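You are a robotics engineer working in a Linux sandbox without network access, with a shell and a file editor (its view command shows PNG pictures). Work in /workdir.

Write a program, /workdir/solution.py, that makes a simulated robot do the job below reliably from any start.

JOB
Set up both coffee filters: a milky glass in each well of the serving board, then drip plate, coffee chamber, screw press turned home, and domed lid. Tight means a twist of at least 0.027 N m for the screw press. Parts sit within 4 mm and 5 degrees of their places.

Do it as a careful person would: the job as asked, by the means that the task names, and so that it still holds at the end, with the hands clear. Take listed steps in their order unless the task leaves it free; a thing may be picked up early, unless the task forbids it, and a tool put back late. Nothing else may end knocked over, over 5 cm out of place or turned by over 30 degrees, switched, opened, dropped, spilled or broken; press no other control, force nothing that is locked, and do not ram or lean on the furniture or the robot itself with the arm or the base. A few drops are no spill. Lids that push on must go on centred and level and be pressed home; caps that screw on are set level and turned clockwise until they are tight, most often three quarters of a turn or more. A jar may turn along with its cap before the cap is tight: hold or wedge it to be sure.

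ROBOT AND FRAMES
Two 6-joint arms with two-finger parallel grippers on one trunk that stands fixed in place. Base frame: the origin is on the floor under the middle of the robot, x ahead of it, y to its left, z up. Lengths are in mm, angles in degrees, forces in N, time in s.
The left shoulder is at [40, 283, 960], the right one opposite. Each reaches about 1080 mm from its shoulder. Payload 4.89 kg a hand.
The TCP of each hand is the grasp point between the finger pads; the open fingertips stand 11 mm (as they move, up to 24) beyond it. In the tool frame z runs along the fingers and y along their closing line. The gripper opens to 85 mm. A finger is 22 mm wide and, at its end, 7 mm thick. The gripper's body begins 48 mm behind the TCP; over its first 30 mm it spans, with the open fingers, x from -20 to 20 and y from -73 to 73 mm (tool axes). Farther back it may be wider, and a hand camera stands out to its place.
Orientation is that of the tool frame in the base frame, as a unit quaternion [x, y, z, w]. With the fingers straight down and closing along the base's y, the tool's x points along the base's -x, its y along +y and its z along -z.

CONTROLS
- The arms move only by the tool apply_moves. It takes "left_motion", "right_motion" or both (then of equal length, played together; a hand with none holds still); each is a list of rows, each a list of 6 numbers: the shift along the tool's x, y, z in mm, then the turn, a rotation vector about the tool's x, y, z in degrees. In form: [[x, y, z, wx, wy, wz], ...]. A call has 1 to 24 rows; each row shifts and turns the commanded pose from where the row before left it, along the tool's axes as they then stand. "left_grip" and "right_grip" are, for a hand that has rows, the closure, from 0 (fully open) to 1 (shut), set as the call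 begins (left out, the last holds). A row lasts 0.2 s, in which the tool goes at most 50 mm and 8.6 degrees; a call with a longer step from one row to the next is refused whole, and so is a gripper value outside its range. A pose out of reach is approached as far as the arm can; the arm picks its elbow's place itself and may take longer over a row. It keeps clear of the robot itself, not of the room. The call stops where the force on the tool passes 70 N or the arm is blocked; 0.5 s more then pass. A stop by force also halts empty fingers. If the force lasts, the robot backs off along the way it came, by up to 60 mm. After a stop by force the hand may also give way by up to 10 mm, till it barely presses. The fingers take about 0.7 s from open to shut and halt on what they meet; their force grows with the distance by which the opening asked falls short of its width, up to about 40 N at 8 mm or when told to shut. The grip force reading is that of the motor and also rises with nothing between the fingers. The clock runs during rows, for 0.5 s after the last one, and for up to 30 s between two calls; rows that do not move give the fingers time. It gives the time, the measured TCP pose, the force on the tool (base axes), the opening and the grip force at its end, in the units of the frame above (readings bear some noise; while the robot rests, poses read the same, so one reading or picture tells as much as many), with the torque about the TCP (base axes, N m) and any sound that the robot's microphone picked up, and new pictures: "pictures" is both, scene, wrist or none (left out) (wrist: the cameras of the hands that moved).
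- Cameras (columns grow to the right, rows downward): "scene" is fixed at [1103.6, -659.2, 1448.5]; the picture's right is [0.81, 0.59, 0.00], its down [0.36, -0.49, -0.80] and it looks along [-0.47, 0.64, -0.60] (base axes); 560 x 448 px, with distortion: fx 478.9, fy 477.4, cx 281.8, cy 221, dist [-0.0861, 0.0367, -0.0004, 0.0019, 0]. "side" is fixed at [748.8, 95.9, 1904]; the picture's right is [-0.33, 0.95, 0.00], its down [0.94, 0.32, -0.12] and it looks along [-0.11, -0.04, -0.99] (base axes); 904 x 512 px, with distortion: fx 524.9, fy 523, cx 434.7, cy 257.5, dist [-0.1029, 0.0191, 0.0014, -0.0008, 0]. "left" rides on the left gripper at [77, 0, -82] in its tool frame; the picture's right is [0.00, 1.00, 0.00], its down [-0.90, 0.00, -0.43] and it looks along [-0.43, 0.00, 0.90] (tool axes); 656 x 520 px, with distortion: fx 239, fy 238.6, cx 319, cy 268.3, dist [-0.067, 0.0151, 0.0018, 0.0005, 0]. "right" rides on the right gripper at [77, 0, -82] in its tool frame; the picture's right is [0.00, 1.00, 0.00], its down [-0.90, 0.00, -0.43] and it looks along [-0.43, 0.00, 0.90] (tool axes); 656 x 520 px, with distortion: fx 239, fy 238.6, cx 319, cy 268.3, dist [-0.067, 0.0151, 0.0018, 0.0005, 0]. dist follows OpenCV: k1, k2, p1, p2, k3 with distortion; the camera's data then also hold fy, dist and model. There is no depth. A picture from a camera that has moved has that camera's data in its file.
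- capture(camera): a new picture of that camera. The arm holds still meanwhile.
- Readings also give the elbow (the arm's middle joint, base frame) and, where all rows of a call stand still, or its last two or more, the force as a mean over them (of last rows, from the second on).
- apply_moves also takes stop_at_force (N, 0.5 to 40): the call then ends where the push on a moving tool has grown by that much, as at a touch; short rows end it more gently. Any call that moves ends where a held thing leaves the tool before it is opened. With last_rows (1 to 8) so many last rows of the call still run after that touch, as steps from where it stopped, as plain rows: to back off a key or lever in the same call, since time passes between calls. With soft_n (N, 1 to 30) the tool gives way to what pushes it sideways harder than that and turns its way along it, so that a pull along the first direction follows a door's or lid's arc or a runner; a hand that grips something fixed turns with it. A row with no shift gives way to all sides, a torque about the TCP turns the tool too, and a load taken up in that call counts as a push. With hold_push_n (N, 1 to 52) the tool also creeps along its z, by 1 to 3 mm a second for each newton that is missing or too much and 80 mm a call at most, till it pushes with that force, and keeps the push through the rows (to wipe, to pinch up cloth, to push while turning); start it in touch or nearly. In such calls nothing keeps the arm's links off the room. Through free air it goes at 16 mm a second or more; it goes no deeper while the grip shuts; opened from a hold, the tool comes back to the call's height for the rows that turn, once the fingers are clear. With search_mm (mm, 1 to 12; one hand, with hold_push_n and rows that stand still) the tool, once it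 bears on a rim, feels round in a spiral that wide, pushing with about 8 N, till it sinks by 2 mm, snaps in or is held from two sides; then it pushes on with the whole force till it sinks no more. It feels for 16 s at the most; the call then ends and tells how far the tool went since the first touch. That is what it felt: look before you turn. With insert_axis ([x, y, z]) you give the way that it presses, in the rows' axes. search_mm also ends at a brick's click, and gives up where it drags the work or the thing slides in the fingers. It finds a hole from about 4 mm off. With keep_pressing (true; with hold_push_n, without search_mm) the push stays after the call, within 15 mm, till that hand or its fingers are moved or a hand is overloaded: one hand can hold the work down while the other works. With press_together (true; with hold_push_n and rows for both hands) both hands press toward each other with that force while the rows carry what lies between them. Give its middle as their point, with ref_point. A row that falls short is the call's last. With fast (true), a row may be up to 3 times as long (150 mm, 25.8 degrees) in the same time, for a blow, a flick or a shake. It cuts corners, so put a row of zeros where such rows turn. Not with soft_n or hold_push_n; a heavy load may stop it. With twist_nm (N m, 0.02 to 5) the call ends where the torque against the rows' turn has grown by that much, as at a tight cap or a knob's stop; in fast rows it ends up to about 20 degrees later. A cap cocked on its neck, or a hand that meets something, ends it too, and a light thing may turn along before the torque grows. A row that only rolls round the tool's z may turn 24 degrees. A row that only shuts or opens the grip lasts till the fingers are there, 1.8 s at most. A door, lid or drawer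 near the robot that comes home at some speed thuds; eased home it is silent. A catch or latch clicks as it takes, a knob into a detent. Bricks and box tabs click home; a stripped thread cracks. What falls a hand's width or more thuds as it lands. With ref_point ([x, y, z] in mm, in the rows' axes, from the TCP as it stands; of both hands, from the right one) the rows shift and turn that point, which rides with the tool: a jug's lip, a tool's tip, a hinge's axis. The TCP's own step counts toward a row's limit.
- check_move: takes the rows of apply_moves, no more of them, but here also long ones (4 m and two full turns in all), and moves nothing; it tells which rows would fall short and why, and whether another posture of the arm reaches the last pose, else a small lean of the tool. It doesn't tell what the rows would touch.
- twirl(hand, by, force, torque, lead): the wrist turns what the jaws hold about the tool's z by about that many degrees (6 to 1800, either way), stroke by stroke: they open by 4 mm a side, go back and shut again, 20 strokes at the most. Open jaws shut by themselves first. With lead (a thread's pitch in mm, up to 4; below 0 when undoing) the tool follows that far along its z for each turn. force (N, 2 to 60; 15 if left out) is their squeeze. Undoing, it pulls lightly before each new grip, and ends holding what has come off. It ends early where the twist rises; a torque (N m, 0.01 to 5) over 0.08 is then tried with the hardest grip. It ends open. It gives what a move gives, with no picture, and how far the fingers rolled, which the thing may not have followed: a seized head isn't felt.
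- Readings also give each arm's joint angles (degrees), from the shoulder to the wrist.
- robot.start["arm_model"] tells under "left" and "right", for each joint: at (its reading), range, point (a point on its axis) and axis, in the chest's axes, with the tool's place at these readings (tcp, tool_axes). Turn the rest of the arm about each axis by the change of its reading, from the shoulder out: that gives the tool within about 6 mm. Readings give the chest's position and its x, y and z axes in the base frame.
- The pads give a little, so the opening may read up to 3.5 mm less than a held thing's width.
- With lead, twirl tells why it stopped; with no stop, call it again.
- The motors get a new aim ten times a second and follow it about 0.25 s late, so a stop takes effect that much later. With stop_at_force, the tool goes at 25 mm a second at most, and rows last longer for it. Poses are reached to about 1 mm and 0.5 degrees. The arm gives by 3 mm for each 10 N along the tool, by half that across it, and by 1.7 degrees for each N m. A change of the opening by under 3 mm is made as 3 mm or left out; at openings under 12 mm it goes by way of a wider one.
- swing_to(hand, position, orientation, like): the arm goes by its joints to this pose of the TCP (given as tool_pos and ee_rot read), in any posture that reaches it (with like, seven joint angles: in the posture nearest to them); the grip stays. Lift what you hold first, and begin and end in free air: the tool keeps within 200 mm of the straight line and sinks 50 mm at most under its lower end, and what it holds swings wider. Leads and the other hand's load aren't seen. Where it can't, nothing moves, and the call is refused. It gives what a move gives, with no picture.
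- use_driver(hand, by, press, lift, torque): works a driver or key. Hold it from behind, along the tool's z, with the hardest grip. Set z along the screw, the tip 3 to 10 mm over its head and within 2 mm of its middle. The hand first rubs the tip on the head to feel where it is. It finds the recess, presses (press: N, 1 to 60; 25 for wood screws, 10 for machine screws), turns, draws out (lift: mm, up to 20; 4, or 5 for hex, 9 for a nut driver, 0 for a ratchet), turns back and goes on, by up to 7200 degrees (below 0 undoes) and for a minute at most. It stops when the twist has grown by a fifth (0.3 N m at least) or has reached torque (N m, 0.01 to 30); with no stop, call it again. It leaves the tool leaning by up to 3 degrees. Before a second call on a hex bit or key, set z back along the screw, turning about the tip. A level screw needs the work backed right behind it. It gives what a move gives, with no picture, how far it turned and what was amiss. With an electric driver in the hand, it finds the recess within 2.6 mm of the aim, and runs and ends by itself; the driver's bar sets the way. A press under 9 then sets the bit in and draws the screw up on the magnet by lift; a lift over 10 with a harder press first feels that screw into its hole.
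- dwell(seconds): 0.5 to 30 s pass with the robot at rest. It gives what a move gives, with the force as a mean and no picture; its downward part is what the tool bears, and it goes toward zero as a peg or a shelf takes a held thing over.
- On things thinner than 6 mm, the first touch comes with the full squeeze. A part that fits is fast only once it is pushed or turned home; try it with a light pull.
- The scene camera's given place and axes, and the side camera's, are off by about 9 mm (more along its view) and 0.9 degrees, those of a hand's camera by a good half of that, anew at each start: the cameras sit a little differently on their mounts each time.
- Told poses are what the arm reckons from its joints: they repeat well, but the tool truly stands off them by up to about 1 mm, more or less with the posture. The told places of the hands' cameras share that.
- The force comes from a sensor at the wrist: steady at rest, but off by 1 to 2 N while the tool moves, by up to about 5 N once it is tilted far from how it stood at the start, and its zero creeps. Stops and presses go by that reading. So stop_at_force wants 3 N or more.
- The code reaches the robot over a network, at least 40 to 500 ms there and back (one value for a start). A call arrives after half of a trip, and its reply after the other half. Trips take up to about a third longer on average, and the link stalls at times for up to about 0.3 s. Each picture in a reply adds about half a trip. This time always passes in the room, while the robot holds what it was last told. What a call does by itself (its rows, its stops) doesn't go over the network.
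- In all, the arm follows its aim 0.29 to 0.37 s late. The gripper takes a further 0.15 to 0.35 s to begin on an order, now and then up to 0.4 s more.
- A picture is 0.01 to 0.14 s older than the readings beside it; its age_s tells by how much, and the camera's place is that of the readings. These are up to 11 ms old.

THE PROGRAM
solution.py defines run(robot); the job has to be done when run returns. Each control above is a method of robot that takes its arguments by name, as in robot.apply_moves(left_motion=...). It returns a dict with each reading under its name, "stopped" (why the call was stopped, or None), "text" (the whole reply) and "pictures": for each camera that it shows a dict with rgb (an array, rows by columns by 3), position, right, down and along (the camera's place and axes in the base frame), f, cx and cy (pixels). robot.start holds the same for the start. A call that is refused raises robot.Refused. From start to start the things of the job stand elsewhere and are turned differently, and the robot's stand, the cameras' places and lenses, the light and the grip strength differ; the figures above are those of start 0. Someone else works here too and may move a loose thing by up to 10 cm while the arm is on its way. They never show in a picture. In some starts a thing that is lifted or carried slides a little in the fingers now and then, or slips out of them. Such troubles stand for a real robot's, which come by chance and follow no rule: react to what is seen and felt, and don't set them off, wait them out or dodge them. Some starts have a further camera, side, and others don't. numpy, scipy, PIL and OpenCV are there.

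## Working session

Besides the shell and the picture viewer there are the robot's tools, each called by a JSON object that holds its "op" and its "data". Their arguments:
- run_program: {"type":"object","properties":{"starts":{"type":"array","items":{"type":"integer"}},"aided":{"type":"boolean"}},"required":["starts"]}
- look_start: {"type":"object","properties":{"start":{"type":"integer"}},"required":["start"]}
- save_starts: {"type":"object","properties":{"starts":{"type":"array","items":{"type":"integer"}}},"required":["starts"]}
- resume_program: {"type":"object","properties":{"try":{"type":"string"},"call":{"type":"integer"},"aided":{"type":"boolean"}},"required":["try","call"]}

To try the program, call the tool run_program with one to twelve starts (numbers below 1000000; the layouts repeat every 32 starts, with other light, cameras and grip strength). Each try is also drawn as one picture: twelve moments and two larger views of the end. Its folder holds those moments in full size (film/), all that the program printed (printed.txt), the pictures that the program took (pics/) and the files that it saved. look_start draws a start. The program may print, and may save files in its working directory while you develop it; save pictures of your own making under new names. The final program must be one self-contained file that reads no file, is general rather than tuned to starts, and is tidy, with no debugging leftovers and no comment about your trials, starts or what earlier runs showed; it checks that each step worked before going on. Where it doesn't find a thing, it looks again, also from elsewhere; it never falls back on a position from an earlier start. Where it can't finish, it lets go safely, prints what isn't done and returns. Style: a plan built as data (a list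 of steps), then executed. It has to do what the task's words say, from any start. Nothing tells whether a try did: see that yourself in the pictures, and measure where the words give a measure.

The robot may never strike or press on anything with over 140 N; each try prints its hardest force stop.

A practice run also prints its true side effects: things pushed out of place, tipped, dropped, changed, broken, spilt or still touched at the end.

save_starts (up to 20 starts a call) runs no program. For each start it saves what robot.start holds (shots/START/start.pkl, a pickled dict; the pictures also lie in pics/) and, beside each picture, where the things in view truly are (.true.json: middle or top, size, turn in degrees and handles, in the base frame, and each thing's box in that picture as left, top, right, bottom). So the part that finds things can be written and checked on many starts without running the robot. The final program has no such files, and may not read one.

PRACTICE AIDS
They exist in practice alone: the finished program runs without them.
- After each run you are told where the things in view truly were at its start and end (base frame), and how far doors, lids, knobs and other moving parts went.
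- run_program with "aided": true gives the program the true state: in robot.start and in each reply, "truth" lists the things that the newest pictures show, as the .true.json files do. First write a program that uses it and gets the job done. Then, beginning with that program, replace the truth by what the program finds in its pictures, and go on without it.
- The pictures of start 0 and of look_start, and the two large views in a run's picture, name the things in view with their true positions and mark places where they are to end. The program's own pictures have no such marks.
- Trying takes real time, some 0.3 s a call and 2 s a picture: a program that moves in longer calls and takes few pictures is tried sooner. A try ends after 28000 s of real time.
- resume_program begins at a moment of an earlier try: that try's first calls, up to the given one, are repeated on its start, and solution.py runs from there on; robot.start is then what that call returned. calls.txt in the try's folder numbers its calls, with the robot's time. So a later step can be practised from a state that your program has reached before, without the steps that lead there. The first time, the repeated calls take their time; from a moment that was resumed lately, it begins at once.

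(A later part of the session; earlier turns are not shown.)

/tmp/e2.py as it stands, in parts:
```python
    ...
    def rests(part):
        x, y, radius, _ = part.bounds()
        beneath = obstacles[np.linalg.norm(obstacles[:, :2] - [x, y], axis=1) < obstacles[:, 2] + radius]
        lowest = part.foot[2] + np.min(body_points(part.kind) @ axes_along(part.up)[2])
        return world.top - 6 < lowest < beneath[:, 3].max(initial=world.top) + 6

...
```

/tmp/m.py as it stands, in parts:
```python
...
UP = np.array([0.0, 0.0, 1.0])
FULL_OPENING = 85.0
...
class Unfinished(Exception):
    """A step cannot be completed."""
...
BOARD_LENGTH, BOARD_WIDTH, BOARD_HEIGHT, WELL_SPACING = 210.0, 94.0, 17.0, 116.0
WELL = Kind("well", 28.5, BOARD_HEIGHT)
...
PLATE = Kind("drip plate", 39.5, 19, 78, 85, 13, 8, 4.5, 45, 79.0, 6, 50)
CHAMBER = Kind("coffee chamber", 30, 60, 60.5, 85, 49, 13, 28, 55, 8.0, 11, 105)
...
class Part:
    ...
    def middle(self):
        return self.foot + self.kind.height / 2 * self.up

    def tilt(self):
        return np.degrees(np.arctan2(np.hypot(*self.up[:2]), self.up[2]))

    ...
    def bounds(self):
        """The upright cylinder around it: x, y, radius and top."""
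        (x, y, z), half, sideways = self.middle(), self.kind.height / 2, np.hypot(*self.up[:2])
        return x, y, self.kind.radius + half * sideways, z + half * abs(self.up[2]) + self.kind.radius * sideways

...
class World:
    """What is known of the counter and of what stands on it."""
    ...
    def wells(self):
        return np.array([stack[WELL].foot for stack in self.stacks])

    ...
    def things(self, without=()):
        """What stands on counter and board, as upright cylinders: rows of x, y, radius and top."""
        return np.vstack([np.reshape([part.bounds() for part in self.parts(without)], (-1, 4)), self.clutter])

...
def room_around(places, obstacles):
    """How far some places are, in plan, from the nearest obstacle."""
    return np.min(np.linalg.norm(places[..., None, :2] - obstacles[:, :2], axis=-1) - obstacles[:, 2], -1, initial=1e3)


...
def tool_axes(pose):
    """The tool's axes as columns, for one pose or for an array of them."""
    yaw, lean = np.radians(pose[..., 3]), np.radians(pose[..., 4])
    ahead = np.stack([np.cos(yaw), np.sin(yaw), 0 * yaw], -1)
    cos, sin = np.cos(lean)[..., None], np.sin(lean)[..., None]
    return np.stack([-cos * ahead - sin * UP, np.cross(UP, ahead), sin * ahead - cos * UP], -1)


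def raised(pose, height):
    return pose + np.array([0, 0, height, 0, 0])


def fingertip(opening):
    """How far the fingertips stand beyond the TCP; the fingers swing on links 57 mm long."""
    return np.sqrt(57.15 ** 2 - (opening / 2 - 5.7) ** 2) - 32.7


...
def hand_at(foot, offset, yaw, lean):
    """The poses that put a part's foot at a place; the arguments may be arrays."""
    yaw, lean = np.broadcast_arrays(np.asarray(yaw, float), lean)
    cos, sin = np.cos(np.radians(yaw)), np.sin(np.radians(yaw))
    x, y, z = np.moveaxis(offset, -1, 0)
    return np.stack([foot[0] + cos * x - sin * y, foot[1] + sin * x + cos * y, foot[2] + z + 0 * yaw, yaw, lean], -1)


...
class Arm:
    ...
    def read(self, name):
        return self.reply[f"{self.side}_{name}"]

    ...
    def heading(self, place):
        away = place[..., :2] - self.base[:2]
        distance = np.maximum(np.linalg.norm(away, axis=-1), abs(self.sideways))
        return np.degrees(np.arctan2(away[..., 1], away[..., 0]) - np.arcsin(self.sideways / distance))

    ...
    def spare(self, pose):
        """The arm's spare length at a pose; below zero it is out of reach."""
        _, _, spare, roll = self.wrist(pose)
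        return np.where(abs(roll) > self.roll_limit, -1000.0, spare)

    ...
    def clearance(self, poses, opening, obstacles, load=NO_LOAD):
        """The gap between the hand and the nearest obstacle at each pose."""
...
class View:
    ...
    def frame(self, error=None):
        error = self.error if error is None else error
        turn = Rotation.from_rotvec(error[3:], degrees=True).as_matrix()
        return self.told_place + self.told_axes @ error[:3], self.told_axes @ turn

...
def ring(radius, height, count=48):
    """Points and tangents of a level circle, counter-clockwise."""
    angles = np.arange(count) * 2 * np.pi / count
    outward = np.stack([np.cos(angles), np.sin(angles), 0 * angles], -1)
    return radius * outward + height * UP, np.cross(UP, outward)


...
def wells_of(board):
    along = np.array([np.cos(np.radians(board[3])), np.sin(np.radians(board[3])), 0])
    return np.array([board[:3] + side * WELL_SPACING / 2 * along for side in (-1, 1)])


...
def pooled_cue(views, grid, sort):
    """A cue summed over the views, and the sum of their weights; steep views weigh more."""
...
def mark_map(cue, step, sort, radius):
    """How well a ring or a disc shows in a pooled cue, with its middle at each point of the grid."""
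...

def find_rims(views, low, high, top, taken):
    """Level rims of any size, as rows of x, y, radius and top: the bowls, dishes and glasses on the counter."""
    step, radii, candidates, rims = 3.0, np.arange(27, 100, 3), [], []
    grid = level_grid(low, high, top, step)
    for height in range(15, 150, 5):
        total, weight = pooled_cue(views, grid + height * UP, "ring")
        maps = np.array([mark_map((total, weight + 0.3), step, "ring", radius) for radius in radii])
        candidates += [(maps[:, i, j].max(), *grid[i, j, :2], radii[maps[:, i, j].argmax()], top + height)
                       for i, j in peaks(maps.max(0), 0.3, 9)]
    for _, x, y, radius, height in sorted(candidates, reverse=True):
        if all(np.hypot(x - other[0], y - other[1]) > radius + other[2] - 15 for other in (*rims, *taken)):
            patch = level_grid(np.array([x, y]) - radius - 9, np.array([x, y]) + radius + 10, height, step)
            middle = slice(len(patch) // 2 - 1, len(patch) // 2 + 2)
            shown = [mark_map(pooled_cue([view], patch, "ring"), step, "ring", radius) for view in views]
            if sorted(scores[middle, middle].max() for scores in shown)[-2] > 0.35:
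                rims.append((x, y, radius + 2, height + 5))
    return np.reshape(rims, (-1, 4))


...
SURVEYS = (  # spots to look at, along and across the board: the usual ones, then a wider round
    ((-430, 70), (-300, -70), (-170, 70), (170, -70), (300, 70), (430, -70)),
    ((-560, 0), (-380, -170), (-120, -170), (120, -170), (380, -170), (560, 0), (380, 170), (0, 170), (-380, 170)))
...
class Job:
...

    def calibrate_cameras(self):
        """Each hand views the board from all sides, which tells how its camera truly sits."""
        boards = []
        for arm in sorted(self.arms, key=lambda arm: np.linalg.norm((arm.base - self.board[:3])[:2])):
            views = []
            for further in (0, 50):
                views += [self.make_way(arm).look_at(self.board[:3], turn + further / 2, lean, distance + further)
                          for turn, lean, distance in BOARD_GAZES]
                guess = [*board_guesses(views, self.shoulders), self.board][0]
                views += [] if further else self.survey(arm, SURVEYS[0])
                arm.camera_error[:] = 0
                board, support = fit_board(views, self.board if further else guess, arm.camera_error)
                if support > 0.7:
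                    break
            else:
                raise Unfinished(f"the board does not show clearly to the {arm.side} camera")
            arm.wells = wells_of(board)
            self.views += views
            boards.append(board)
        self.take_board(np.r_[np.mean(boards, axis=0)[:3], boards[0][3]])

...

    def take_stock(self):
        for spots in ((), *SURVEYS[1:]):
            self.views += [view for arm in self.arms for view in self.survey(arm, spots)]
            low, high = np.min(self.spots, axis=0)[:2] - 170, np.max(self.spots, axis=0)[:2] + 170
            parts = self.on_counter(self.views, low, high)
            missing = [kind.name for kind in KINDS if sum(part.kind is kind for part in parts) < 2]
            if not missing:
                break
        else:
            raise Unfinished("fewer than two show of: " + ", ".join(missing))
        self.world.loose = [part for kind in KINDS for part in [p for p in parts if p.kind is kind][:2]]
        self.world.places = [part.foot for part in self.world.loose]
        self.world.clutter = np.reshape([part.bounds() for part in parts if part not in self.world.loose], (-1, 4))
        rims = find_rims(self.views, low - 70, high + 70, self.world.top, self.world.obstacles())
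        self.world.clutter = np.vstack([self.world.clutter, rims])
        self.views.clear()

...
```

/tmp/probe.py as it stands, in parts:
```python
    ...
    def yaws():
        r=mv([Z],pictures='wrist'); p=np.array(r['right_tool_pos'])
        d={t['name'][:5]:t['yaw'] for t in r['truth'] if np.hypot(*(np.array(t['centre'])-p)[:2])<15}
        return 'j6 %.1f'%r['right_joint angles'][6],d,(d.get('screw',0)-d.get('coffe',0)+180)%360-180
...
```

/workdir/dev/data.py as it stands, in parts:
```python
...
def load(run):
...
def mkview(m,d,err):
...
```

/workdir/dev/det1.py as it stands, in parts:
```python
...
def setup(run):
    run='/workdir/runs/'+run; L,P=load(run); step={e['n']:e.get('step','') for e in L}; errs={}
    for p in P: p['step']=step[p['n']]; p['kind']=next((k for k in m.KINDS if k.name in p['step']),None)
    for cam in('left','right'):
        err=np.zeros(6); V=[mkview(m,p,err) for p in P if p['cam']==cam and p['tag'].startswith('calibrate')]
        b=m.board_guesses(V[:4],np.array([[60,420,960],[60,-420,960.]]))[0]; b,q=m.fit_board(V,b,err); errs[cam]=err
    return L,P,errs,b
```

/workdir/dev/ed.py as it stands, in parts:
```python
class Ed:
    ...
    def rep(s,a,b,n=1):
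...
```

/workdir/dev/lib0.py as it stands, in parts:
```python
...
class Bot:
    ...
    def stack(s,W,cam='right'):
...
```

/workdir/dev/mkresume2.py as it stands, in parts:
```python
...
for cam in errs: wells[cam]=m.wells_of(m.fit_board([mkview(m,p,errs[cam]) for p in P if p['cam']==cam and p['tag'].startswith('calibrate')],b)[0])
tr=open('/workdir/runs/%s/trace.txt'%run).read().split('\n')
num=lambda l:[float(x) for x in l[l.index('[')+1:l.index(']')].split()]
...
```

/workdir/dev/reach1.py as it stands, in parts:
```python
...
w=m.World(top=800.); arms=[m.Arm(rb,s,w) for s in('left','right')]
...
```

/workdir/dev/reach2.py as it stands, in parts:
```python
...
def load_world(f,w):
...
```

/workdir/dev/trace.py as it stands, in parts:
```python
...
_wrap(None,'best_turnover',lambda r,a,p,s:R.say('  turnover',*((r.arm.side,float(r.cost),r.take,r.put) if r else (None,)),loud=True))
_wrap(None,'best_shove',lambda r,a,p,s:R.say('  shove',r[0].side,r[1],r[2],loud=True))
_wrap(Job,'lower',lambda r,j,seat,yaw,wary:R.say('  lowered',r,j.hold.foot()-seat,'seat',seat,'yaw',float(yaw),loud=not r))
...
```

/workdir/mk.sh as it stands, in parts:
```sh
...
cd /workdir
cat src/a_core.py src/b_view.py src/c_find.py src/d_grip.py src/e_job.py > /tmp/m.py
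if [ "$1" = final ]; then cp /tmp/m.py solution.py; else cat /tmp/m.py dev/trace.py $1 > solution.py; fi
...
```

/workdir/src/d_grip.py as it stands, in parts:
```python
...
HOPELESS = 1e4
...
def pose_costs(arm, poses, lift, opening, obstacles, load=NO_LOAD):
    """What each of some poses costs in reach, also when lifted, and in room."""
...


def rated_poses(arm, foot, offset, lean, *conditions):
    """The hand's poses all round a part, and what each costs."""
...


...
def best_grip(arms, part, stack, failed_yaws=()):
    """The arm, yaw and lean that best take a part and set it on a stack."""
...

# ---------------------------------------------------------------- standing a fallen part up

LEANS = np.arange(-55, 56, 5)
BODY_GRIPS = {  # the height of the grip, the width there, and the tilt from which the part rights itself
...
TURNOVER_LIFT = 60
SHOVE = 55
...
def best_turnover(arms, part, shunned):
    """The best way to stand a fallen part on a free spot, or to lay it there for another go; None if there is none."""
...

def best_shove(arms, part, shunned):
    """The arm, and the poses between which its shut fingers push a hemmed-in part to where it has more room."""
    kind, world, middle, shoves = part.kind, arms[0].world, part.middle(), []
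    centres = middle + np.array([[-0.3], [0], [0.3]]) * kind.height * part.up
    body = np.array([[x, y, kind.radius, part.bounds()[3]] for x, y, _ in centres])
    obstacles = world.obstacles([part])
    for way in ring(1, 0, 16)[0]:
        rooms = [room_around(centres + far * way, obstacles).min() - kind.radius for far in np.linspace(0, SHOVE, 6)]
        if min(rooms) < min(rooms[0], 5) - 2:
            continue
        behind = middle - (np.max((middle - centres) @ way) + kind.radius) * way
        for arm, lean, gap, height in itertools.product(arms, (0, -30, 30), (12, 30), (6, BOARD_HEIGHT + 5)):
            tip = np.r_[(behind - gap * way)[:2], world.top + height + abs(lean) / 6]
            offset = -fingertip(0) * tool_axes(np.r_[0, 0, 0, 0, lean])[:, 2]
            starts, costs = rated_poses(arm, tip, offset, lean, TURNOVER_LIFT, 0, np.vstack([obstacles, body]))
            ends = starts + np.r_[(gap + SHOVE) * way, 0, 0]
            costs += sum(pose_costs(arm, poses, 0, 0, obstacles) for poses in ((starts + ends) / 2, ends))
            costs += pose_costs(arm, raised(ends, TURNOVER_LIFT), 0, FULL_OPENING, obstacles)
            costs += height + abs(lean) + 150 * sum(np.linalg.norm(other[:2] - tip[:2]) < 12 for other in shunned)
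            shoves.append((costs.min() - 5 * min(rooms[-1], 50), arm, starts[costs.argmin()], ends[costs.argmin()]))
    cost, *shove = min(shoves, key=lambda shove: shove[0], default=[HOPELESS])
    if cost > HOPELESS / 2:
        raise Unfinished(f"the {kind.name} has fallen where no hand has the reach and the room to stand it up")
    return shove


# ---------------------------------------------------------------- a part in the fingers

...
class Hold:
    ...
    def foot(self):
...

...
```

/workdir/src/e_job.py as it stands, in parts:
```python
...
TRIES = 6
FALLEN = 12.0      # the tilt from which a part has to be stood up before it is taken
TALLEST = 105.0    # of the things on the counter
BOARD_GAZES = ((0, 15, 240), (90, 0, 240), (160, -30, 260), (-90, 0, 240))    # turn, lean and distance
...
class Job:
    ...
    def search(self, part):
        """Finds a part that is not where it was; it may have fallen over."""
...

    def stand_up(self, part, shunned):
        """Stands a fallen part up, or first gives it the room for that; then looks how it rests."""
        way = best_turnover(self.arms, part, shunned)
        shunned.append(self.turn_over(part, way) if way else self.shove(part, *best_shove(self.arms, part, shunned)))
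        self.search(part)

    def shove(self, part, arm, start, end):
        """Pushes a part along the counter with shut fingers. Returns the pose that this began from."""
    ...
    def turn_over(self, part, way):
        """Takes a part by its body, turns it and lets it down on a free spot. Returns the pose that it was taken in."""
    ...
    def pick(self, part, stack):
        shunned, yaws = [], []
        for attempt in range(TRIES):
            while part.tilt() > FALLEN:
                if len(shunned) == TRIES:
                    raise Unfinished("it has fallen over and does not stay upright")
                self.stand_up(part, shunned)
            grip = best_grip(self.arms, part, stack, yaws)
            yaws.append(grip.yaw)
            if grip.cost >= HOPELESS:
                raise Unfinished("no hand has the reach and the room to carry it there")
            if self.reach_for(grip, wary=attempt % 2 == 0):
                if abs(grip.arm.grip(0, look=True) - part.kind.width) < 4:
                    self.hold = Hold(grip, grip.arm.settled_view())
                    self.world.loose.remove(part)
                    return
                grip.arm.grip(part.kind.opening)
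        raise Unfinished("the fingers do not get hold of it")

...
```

```bash
cd /workdir && python3 - <<'E'
import sys; sys.path.insert(0,'dev')
from ed import Ed
s=open('src/d_grip.py').read()
a=s.index('def best_shove('); b=s.index('# ---------------------------------------------------------------- a part in the fingers')
new='''def shove_beginnings(part, body, way, top):
    """Where shut fingers may begin to shove a part: their place, their gap to it, and what of it to keep clear of."""
    behind = part.middle() - (np.max((part.middle()[:2] - body[:, :2]) @ way[:2]) + part.kind.radius) * way
    for gap, height in itertools.product((12, 30), (6, BOARD_HEIGHT + 5)):
        if top + height < part.bounds()[3] - 8:
            yield np.r_[(behind - gap * way)[:2], top + height], gap, body
    if part.kind is PLATE and part.tilt() < FALLEN:
        yield part.foot + 11 * way + (CHAMBER.rise + 4) * UP, 10, body[:0]    # hooked within its rim


def cost_from(arms, part, stack, foot):
    """What it would cost to carry an upright part to a stack if it stood elsewhere."""
    here, part.foot = part.foot, foot
    cost = min(best_grip(arms, part, stack).cost, 300) + 0.5 * np.linalg.norm(foot - stack[WELL].foot)
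    part.foot = here
    return cost


def best_shove(arms, part, stack, shunned):
    """The arm, and the poses between which its shut fingers shove a part to where it is easier to take."""
    kind, world, shoves = part.kind, arms[0].world, []
    centres = part.middle() + np.array([[-0.3], [0], [0.3]]) * kind.height * part.up
    body = np.array([[x, y, kind.radius, part.bounds()[3]] for x, y, _ in centres])
    obstacles, fallen = world.obstacles([part]), part.tilt() > FALLEN
    for way in ring(1, 0, 16)[0]:
        rooms = [room_around(centres + far * way, obstacles).min() - kind.radius for far in np.linspace(0, SHOVE, 6)]
        if min(rooms) < min(rooms[0], 5) - 2 or (rooms[0] < -10 and not fallen):
            continue
        afterwards = -5 * min(rooms[-1], 50) if fallen else cost_from(arms, part, stack, part.foot + SHOVE * way)
        for tip, gap, shape in shove_beginnings(part, body, way, world.top):
            extra = tip[2] - world.top + 150 * sum(np.linalg.norm(other[:2] - tip[:2]) < 12 for other in shunned)
            for arm, lean in itertools.product(arms, (0, -25, 25, -40, 40)):
                offset = abs(lean) / 6 * UP - fingertip(0) * tool_axes(np.r_[0, 0, 0, 0, lean])[:, 2]
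                starts, costs = rated_poses(arm, tip, offset, lean, TURNOVER_LIFT, 0, np.vstack([obstacles, shape]))
                ends = starts + np.r_[(gap + SHOVE) * way, 0, 0]
                costs += sum(pose_costs(arm, poses, 0, 0, obstacles) for poses in ((starts + ends) / 2, ends))
                costs += pose_costs(arm, raised(ends, TURNOVER_LIFT), 0, FULL_OPENING, obstacles)
                best = costs.argmin()
                shoves.append((costs[best] + abs(lean) + extra + afterwards, arm, starts[best], ends[best]))
    cost, *shove = min(shoves, key=lambda shove: shove[0], default=[HOPELESS])
    if cost > HOPELESS / 2:
        raise Unfinished(f"no hand has the reach and the room to get at the {kind.name}")
    return shove


'''
open('src/d_grip.py','w').write(s[:a]+new+s[b:])
with Ed('d_grip.py') as e:
    e.rep("# ---------------------------------------------------------------- standing a fallen part up\n\n","# ---------------------------------------------------------------- a part that cannot be taken as it rests\n\nFALLEN = 12.0    # the tilt from which a part has to be stood up before it is taken\n")
with Ed('e_job.py') as e:
    e.rep("FALLEN = 12.0      # the tilt from which a part has to be stood up before it is taken\n","")
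    e.rep('''    def stand_up(self, part, shunned):
        """Stands a fallen part up, or first gives it the room for that; then looks how it rests."""
        way = best_turnover(self.arms, part, shunned)
        shunned.append(self.turn_over(part, way) if way else self.shove(part, *best_shove(self.arms, part, shunned)))
        self.search(part)
''','''    def rearrange(self, part, stack, shunned):
        """Stands a fallen part up, or shoves a part to where a hand can get at it; then looks how it rests."""
        if len(shunned) == TRIES:
            raise Unfinished(f"the {part.kind.name} does not come to stand where a hand can take it")
        if part.tilt() > FALLEN and (way := best_turnover(self.arms, part, shunned)):
            shunned.append(self.turn_over(part, way))
        else:
            shunned.append(self.shove(part, *best_shove(self.arms, part, stack, shunned)))
        self.search(part)
''')
    e.rep('''            while part.tilt() > FALLEN:
                if len(shunned) == TRIES:
                    raise Unfinished("it has fallen over and does not stay upright")
                self.stand_up(part, shunned)
            grip = best_grip(self.arms, part, stack, yaws)
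            yaws.append(grip.yaw)
            if grip.cost >= HOPELESS:
                raise Unfinished("no hand has the reach and the room to carry it there")
''','''            while part.tilt() > FALLEN or (grip := best_grip(self.arms, part, stack, yaws)).cost >= HOPELESS:
                self.rearrange(part, stack, shunned)
            yaws.append(grip.yaw)
''')
E
sed -i "s/_wrap(None,'best_shove',lambda r,a,p,s:/_wrap(None,'best_shove',lambda r,a,p,st,s:/" dev/trace.py; ./mk.sh; cat > dev/reach3.py <<'E'
import sys; sys.path[:0]=['/workdir/dev']
from reach2 import *
load_world('runs/048_start21/world_68.pkl',w)
p=next(p for p in w.loose if p.kind is m.PLATE); f0=p.foot.copy()
for d in ((0,0),(-30,-10),(20,0),(40,20),(30,60),(50,-10),(-40,0)):
    p.foot=f0+[*d,0]; out=[]; t0=time.time()
    for n in range(4):
        g=m.best_grip(arms,p,w.stacks[1])
        if g.cost<m.HOPELESS: out.append('grip %s %.0f lean %d'%(g.arm.side,g.cost,g.lean)); break
        try: r=m.best_shove(arms,p,w.stacks[1],[]); way=(r[2]-r[1])[:3]/np.linalg.norm(r[2]-r[1]); out.append('shove %s %s %s'%(r[0].side,np.round(r[1]-np.r_[p.foot,0,0]),np.round(way[:2],2))); p.foot=p.foot+m.SHOVE*way
        except m.Unfinished: out.append('STUCK'); break
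    print(d,int(np.linalg.norm((f0+[*d,0]-arms[1].base)[:2])),out,'%.0fs'%(time.time()-t0))
E
python3 dev/reach3.py
```

```text
(0, 0) 1041 ['shove right [-26.   2.  37.   8.  40.] [-0.92  0.38]', 'grip right 40 lean -30'] 4s
(-30, -10) 1009 ['grip right 47 lean -35'] 0s
(20, 0) 1060 ['shove right [-26.   2.  37.   8.  40.] [-0.92  0.38]', 'grip right 45 lean -35'] 4s
(40, 20) 1085 ['STUCK'] 5s
(30, 60) 1086 ['STUCK'] 6s
(50, -10) 1087 ['STUCK'] 3s
(-40, 0) 1002 ['grip right 42 lean 30'] 0s
```

```bash
cd /workdir && python3 - <<'E'
import sys; sys.path.insert(0,'dev')
from ed import Ed
with Ed('d_grip.py') as e:
    e.rep("(0, -25, 25, -40, 40)","(0, -25, 25, -38, 38, -48, 48)")
E
./mk.sh; python3 dev/reach3.py
```

```text
(0, 0) 1041 ['shove right [-25.   2.  37.   8.  38.] [-0.92  0.38]', 'grip right 40 lean -30'] 5s
(-30, -10) 1009 ['grip right 47 lean -35'] 0s
(20, 0) 1060 ['shove right [-25.   2.  37.   8.  38.] [-0.92  0.38]', 'grip right 45 lean -35'] 5s
(40, 20) 1085 ['STUCK'] 5s
(30, 60) 1086 ['STUCK'] 7s
(50, -10) 1087 ['STUCK'] 4s
(-40, 0) 1002 ['grip right 42 lean 30'] 0s
```

{"op": "run_program", "data": {"starts": [21,53,85], "aided": true}}

```text
start 21: the program ran to its end; ended at 994 s after 386 calls; force stops 0; side effects: none; picture: runs/049_start21/film.png
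truly, at the start (base frame, mm): milky glass middle [841.0, -123.0, 842.0], turned -17.0 degrees; drip plate middle [1065.0, -150.0, 809.0], turned -175.0 degrees; coffee chamber middle [1002.0, 5.0, 830.0], turned 116.0 degrees; domed lid middle [763.0, 27.0, 818.0], turned 116.0 degrees; milky glass middle [452.0, -149.0, 842.0], turned 165.0 degrees; drip plate middle [318.0, -132.0, 809.0], turned 180.0 degrees; coffee chamber middle [314.0, -19.0, 830.0], turned 59.0 degrees; domed lid middle [410.0, 54.0, 818.0], turned -177.0 degrees; screw press middle [472.0, -41.0, 823.0], turned -103.0 degrees; screw press middle [653.0, 57.0, 823.0], turned -35.0 degrees; mixing bowl middle [570.0, -300.0, 827.0], turned -180.0 degrees; lime half middle [728.0, -290.0, 821.0], turned -90.0 degrees; lime half middle [760.0, -259.0, 820.0], turned -180.0 degrees; lime half middle [760.0, -321.0, 820.0], turned 0.0 degrees; lime plate middle [760.0, -290.0, 812.0], turned -180.0 degrees; pork piece middle [416.0, -299.0, 825.0], turned 90.0 degrees
truly, at the end (base frame, mm): milky glass middle [699.0, -104.0, 850.0], turned -41.0 degrees; drip plate middle [698.0, -104.0, 896.0], turned 122.0 degrees; coffee chamber middle [699.0, -105.0, 925.0], turned -9.0 degrees; domed lid middle [698.0, -106.0, 968.0], turned 105.0 degrees; milky glass middle [584.0, -104.0, 850.0], turned 176.0 degrees; drip plate middle [582.0, -105.0, 896.0], turned 118.0 degrees; coffee chamber middle [582.0, -105.0, 925.0], turned 1.0 degrees; domed lid middle [582.0, -106.0, 968.0], turned -179.0 degrees; screw press middle [582.0, -105.0, 940.0], turned -171.0 degrees; screw press middle [699.0, -105.0, 940.0], turned -110.0 degrees; pork piece middle [390.0, -328.0, 824.0], turned 0.0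 degrees; pork piece middle [416.0, -299.0, 825.0], turned 90.0 degrees; pork bowl middle [390.0, -300.0, 833.0], turned 180.0 degrees; pork piece middle [362.0, -300.0, 824.0], turned -90.0 degrees; pork piece middle [390.0, -272.0, 824.0], turned 180.0 degrees; mixing bowl middle [570.0, -300.0, 827.0], turned -180.0 degrees
truly, parts that move: utensil drawer slides from 0 (shut) to 315 (open) mm: 0 at the start, 0 to 0 on the way, 0 at the end
 22   111s    again milky glass None [ 452.  -148.7  799.9] err [-64.   45.3   0.4] tilt 0
 23   113s   reach False left cost 0.00 [ 452.  -148.7  876.7  -44.3    0. ]
 25   121s   MOVED milky glass [ 452.  -148.7  799.9] [ 517.4 -194.7  799.9] err [ 1.4 -0.7  0.4] tilt 0
 25   121s   reach False right cost 0.00 [ 517.4 -194.7  876.7   18.3    0. ]
 43   175s !! set_part/carry_to/put/sight_seat/look_from stopped in row 6 (right hand): the held thing left the tool; the commanded pose is now the measured one []
 50   192s   MOVED milky glass [787.1 -88.1 799.9] [838.9 -99.3 799.9] err [ 0.9 -0.3  0.4] tilt 0
 52   216s   searched milky glass [838.8 -99.2 842.4] 0.00 err [ 0.8 -0.2  0.4] tilt 0
 75   278s   shove right [1040.5 -148.   837.3    7.9   38. ] [ 980.5 -123.1  837.3    7.9   38. ]
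 88   334s   searched drip plate [1016.2 -130.1  809.4] 0.00 err [ 1.2 -0.1  0.4] tilt 0
234   667s    tighten True turned 2171 ['0.003', '0.070', '0.060', '0.043', '0.043']
349   900s    tighten True turned 2160 ['0.000', '0.083', '0.077', '0.077', '0.070']
Both filters are set up.

start 53: the program ran to its end; ended at 743 s after 351 calls; force stops 0; side effects: none; picture: runs/049_start53/film.png
truly, at the start (base frame, mm): milky glass middle [841.0, -123.0, 842.0], turned -17.0 degrees; drip plate middle [1065.0, -150.0, 809.0], turned -175.0 degrees; coffee chamber middle [1002.0, 5.0, 830.0], turned 116.0 degrees; domed lid middle [763.0, 27.0, 818.0], turned 116.0 degrees; milky glass middle [452.0, -149.0, 842.0], turned 165.0 degrees; drip plate middle [318.0, -132.0, 809.0], turned 180.0 degrees; coffee chamber middle [314.0, -19.0, 830.0], turned 59.0 degrees; domed lid middle [410.0, 54.0, 818.0], turned -177.0 degrees; screw press middle [472.0, -41.0, 823.0], turned -103.0 degrees; screw press middle [653.0, 57.0, 823.0], turned -35.0 degrees; mixing bowl middle [570.0, -300.0, 827.0], turned -180.0 degrees; pork piece middle [416.0, -299.0, 825.0], turned 90.0 degrees; pork bowl middle [390.0, -300.0, 833.0], turned 180.0 degrees; pork piece middle [390.0, -328.0, 824.0], turned 0.0 degrees; pork piece middle [390.0, -272.0, 824.0], turned 180.0 degrees; pork piece middle [362.0, -300.0, 824.0], turned -90.0 degrees
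truly, at the end (base frame, mm): milky glass middle [700.0, -105.0, 850.0], turned -16.0 degrees; drip plate middle [700.0, -105.0, 896.0], turned 50.0 degrees; coffee chamber middle [699.0, -106.0, 925.0], turned -73.0 degrees; domed lid middle [699.0, -106.0, 968.0], turned 105.0 degrees; milky glass middle [584.0, -104.0, 850.0], turned 171.0 degrees; drip plate middle [584.0, -106.0, 896.0], turned 63.0 degrees; coffee chamber middle [583.0, -105.0, 925.0], turned -52.0 degrees; domed lid middle [582.0, -106.0, 968.0], turned 179.0 degrees; screw press middle [583.0, -105.0, 940.0], turned 137.0 degrees; screw press middle [699.0, -106.0, 940.0], turned -175.0 degrees; pork piece middle [390.0, -328.0, 824.0], turned 0.0 degrees; pork piece middle [416.0, -299.0, 825.0], turned 90.0 degrees; pork bowl middle [390.0, -300.0, 833.0], turned 180.0 degrees; pork piece middle [362.0, -300.0, 824.0], turned -90.0 degrees; pork piece middle [390.0, -272.0, 824.0], turned 180.0 degrees; mixing bowl middle [570.0, -300.0, 827.0], turned -180.0 degrees
truly, parts that move: utensil drawer slides from 0 (shut) to 315 (open) mm: 0 at the start, 0 to 0 on the way, 0 at the end; spoon drawer slides from 0 (shut) to 315 (open) mm: 0 at the start, 0 to 0 on the way, 0 at the end
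198   461s    tighten True turned 2211 ['0.007', '0.090', '0.070', '0.077', '0.060']
314   661s    tighten True turned 2221 ['0.010', '0.090', '0.057', '0.060', '0.057']
Both filters are set up.

start 85: the program ran to its end; ended at 176 s after 55 calls; force stops 0; side effects: none; picture: runs/049_start85/film.png
truly, at the start (base frame, mm): milky glass middle [841.0, -123.0, 842.0], turned -17.0 degrees; drip plate middle [1065.0, -150.0, 809.0], turned -175.0 degrees; coffee chamber middle [1002.0, 5.0, 830.0], turned 116.0 degrees; domed lid middle [763.0, 27.0, 818.0], turned 116.0 degrees; milky glass middle [452.0, -149.0, 842.0], turned 165.0 degrees; drip plate middle [318.0, -132.0, 809.0], turned 180.0 degrees; coffee chamber middle [314.0, -19.0, 830.0], turned 59.0 degrees; domed lid middle [410.0, 54.0, 818.0], turned -177.0 degrees; screw press middle [472.0, -41.0, 823.0], turned -103.0 degrees; screw press middle [653.0, 57.0, 823.0], turned -35.0 degrees; mixing bowl middle [570.0, -300.0, 827.0], turned -180.0 degrees; pork piece middle [416.0, -299.0, 825.0], turned 90.0 degrees; pork piece middle [390.0, -272.0, 824.0], turned 180.0 degrees; pork bowl middle [390.0, -300.0, 833.0], turned 180.0 degrees; pork piece middle [390.0, -328.0, 824.0], turned 0.0 degrees; pork piece middle [362.0, -300.0, 824.0], turned -90.0 degrees
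truly, at the end (base frame, mm): milky glass middle [697.0, -105.0, 850.0], turned -14.0 degrees; drip plate middle [1065.0, -150.0, 809.0], turned -175.0 degrees; coffee chamber middle [1002.0, 5.0, 830.0], turned 116.0 degrees; domed lid middle [763.0, 27.0, 818.0], turned 116.0 degrees; milky glass middle [581.0, -105.0, 850.0], turned 174.0 degrees; drip plate middle [582.0, -104.0, 896.0], turned -177.0 degrees; coffee chamber middle [314.0, -19.0, 830.0], turned 59.0 degrees; domed lid middle [410.0, 54.0, 818.0], turned -177.0 degrees; screw press middle [472.0, -41.0, 823.0], turned -103.0 degrees; screw press middle [653.0, 57.0, 823.0], turned -35.0 degrees; pork piece middle [390.0, -328.0, 824.0], turned 0.0 degrees; pork piece middle [416.0, -299.0, 825.0], turned 90.0 degrees; pork bowl middle [390.0, -300.0, 833.0], turned 180.0 degrees; pork piece middle [362.0, -300.0, 824.0], turned -90.0 degrees; pork piece middle [390.0, -272.0, 824.0], turned 180.0 degrees; mixing bowl middle [570.0, -300.0, 827.0], turned -180.0 degrees
truly, parts that move: utensil drawer slides from 0 (shut) to 315 (open) mm: 0 at the start, 0 to 0 on the way, 0 at the end
Could not set the drip plate of filter 2: no hand has the reach and the room to get at the drip plate.
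Not done: set the drip plate of filter 2; set the coffee chamber of filter 1; set the coffee chamber of filter 2; set the screw press of filter 1; turn the screw press of filter 1 home; set the screw press of filter 2; turn the screw press of filter 2 home; set the domed lid of filter 1; set the domed lid of filter 2; inspect both filters.
```

```bash
cd /workdir && grep "clutter" runs/049_start85/trace.txt; echo; grep "clutter" runs/049_start53/trace.txt;  grep "reach True" runs/049_start53/trace.txt; ls runs/049_start85; python3 - <<'E'
import pickle
L=pickle.load(open('/workdir/runs/049_start85/log.pkl','rb')); seen={}
for e in L:
    for t in e['reply'].get('truth') or []:
        seen.setdefault((t['name'],round(t['centre'][0]/30),round(t['centre'][1]/30)),t)
for k,t in seen.items():
    if not any(s in k[0] for s in('milky','drip','chamber','press','domed','piece')): print(k[0],t['centre'],t['size'],t['foot_top_z'])
E
```

```text
 19    69s    clutter [ 758.8 -289.6   80.   829.5]
 19    69s    clutter [ 569.8 -298.6   71.   859.5]
 19    69s    clutter [1148.8 -259.6   41.   829.5]
 19    69s    clutter [ 914.8 -250.6   35.   894.5]
 19    69s    clutter [ 389.8 -298.6   86.   869.5]
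 19    69s    clutter [1085.8 -244.6   38.   874.5]
 19    69s    clutter [1010.8 -157.6   32.   874.5]

 19    70s    clutter [ 759.2 -290.2   80.   829.9]
 19    70s    clutter [ 570.2 -299.2   71.   859.9]
 19    70s    clutter [1140.2 -257.2   41.   834.9]
 19    70s    clutter [ 915.2 -251.2   35.   894.9]
 19    70s    clutter [ 390.2 -299.2   86.   869.9]
 22   102s   reach True left cost 0.00 [ 452.5 -148.7  876.7  -44.3    0. ]
 34   132s   reach True right cost 0.00 [ 840.6 -122.4  876.7   11.6    0. ]
 46   161s   reach True left cost 0.00 [ 319.2 -132.   818.6  -52.3    0. ]
 58   193s   reach True right cost 65.02 [1063.3 -150.3  822.  -142.3  -40. ]
 70   226s   reach True left cost 0.00 [314.6 -18.6 854.8 -44.7   0. ]
 82   258s   reach True left cost 49.90 [999.    7.6 853.4 148.7 -40. ]
 93   286s   reach True left cost 0.00 [472.6 -40.8 854.3 -35.7   0. ]
210   485s   reach True left cost 0.00 [653.1  57.3 854.3 -20.4   0. ]
326   685s   reach True left cost 0.00 [410.3  53.9 850.3 -31.    0. ]
338   712s   reach True left cost 0.00 [763.9  27.3 850.3 -19.6   0. ]
calls.txt
film
film.png
log.pkl
pics
printed.txt
solution.py
trace.txt
world_19.pkl
world_54.pkl
mixing bowl [570.0, -300.0, 827.0] [140.0, 133.0, 55.0] [800.0, 855.0]
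pork bowl [390.0, -300.0, 833.0] [170.0, 162.0, 66.0] [800.0, 866.0]
serving board [640.0, -105.0, 809.0] [210.0, 94.0, 18.0] [800.0, 818.0]
lime half [728.0, -290.0, 821.0] [46.0, 44.0, 21.0] [808.0, 833.0]
lime half [760.0, -259.0, 820.0] [46.0, 44.0, 21.0] [808.0, 833.0]
lime plate [760.0, -290.0, 812.0] [170.0, 162.0, 25.0] [800.0, 825.0]Traceback (most recent call last):
  File "<stdin>", line 7, in <module>
KeyError: 'size'
```

```bash
cd /workdir && cp /tmp/m.py /tmp/m_old.py && python3 - <<'E'
import sys; sys.path.insert(0,'dev')
from ed import Ed
with Ed('c_find.py') as e:
    e.rep('''def find_rims(views, low, high, top, taken):
''','''def lines_up(view, rim, things):
    """Whether a rim would show in a view just where the top of another thing does."""
    eye = view.frame()[0]
    scales = (things[:, 3:] - eye[2]) / (rim[3] - eye[2])
    there = np.r_[eye[:2], 0] + scales * (rim[:3] - np.r_[eye[:2], 0])
    return np.any(np.linalg.norm(there - things[:, :3], axis=1) < 16)


def find_rims(views, low, high, top, taken):
''')
    e.rep('''            shown = [mark_map(pooled_cue([view], patch, "ring"), step, "ring", radius) for view in views]
            if sorted(scores[middle, middle].max() for scores in shown)[-2] > 0.35:
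                rims.append((x, y, radius + 2, height + 5))
    return np.reshape(rims, (-1, 4))
''','''            rim, things = np.array([x, y, radius, height]), np.array([*rims, *taken])
            shown = [mark_map(pooled_cue([view], patch, "ring"), step, "ring", radius)
                     for view in views if not lines_up(view, rim, things)]
            if sum(scores[middle, middle].max() > 0.35 for scores in shown) > 1:
                rims.append(rim)
    return np.reshape(rims, (-1, 4)) + [0, 0, 2, 5]
''')
E
./mk.sh; cat > dev/rimtest.py <<'E'
import sys; sys.path[:0]=['/workdir/dev']
from det1 import *
import glob
num=lambda l:[float(x) for x in l[l.index('[')+1:l.index(']')].split()]
K={k.name:k for k in m.KINDS}
for run in sys.argv[1:]:
    L,P,errs,b=setup(run); tr=open('/workdir/runs/%s/trace.txt'%run).read().split('\n')
    V=[mkview(m,p,errs[p['cam']]) for p in P if p['tag'].startswith(('calibrate','take_stock'))]
    w=m.World(top=b[2]); w.stacks=[{m.WELL:m.Part(m.WELL,x)} for x in m.wells_of(b)]
    w.loose=[m.Part(K[l.split('part ')[1].split(' [')[0]],np.array(num(l))) for l in tr if '   part ' in l]; old=np.array([num(l) for l in tr if '   clutter' in l])
    along=np.subtract(*w.wells()[::-1])/116; S=np.array([b[:3]+a*along+c*np.cross(m.UP,along) for a,c in m.SURVEYS[0]]); S[:,0]=np.maximum(S[:,0],300)
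    new=m.find_rims(V,S.min(0)[:2]-240,S.max(0)[:2]+240,b[2],w.obstacles())
    T={(t['name'],round(t['centre'][0]/40),round(t['centre'][1]/40)):t for e in L[:25] for t in e['reply'].get('truth') or [] if any(s in t['name'] for s in('bowl','lime plate','juice','dish'))}.values()
    def lab(r):
        t=min(T,key=lambda t:np.linalg.norm(r[:2]-t['centre'][:2])); d=np.linalg.norm(r[:2]-t['centre'][:2])
        return t['name'].split()[0] if d<20 else 'PHANTOM(%d,%d,r%d,h%d)'%(*r[:3],r[3]-b[2])
    missing=[t['name'] for t in T if min(np.linalg.norm(new[:,:2]-t['centre'][:2],axis=1))>20]
    print(run,'old',[x for x in map(lab,old) if 'PH' in x],'| new',[x for x in map(lab,new) if 'PH' in x],len(new),'missing',missing,flush=True)
E
(OMP_NUM_THREADS=1 python3 dev/rimtest.py 049_start85 049_start21 049_start53 045_start68 045_start69 045_start70 045_start71 045_start72 045_start73 038_start64 > /tmp/r0.txt 2>&1 & OMP_NUM_THREADS=1 python3 dev/rimtest.py 038_start65 038_start66 038_start67 036_start41 036_start43 036_start44 036_start45 036_start46 036_start47 032_start36 > /tmp/r1.txt 2>&1; wait); cat /tmp/r0.txt /tmp/r1.txt
```

```text
049_start85 old ['PHANTOM(1085,-244,r38,h75)', 'PHANTOM(1010,-157,r32,h75)'] | new [] 5 missing []
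049_start21 old ['PHANTOM(1085,-249,r35,h75)'] | new [] 5 missing []
049_start53 old [] | new [] 5 missing []
045_start68 old ['PHANTOM(949,247,r29,h140)'] | new [] 5 missing []
045_start69 old ['PHANTOM(1197,-257,r41,h30)', 'PHANTOM(1125,-248,r38,h75)'] | new ['PHANTOM(1197,-259,r41,h30)'] 5 missing []
045_start70 old [] | new [] 5 missing []
045_start71 old [] | new [] 5 missing []
045_start72 old ['PHANTOM(948,151,r29,h134)'] | new [] 5 missing []
045_start73 old [] | new [] 5 missing []
038_start64 old [] | new [] 5 missing []
038_start65 old ['PHANTOM(1086,-295,r35,h74)'] | new [] 5 missing []
038_start66 old ['PHANTOM(1177,171,r53,h29)'] | new [] 5 missing []
038_start67 old [] | new [] 5 missing []
036_start41 old [] | new [] 5 missing []
036_start43 old [] | new [] 5 missing ['garlic dish']
036_start44 old [] | new [] 5 missing []
036_start45 old [] | new [] 5 missing []
036_start46 old ['PHANTOM(901,195,r29,h140)'] | new [] 5 missing []
036_start47 old [] | new [] 5 missing []
032_start36 old ['PHANTOM(947,245,r29,h139)'] | new [] 5 missing []
```

```bash
cd /workdir && sed -i "s/^p=next/w.clutter=w.clutter[:-1]\np=next/" dev/reach3.py && python3 dev/reach3.py; cat > /tmp/t.py <<'E'
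import sys; sys.path[:0]=['/workdir/dev']
from reach2 import *
load_world('runs/048_start21/world_68.pkl',w); w.clutter=w.clutter[:-1]
p=next(p for p in w.loose if p.kind is m.PLATE); p.foot=p.foot+[30,60,0]; a=arms[1]; way=np.array([-.92,-.38,0]); obs=w.obstacles([p])
tip=p.foot+11*way+12*m.UP
for lean in (38,48,-38,-48):
    off=abs(lean)/6*m.UP-m.fingertip(0)*m.tool_axes(np.r_[0,0,0,0,lean])[:,2]
    P=m.hand_at(tip,off,a.heading(tip)+m.TURNS,lean); E=P+np.r_[65*way,0,0]
    print(lean,[(int(t),int(s),int(s2),int(g),int(g2),int(g3)) for t,s,s2,g,g2,g3 in zip(m.TURNS,a.spare(P),a.spare(m.raised(P,60)),a.clearance(P,0,obs),a.clearance(E,0,obs),a.clearance(m.raised(E,60),85,obs)) if s>-10])
E
python3 /tmp/t.py
```

```text
(0, 0) 1041 ['grip right 65 lean -40'] 0s
(-30, -10) 1009 ['grip right 47 lean -35'] 0s
(20, 0) 1060 ['shove right [-25.   2.  37.   8.  38.] [-0.92  0.38]', 'grip right 45 lean -35'] 6s
(40, 20) 1085 ['shove right [ -24.   -7.   36. -141.  -48.] [-0.92  0.38]', 'grip right 76 lean -40'] 7s
(30, 60) 1086 ['STUCK'] 7s
(50, -10) 1087 ['STUCK'] 5s
(-40, 0) 1002 ['grip right 42 lean 30'] 0s
38 [(0, -7, -10, 11, 38, 53), (15, -6, -9, 19, 16, 25)]
48 [(-15, 0, 0, -15, 16, 47), (0, 13, 13, -15, 16, 46), (15, 14, 15, -3, 14, 16), (30, 4, 4, 0, -20, -17)]
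-38 [(-165, -6, -9, 19, 27, 50)]
-48 [(-150, 4, 4, 0, -2, 18)]
```

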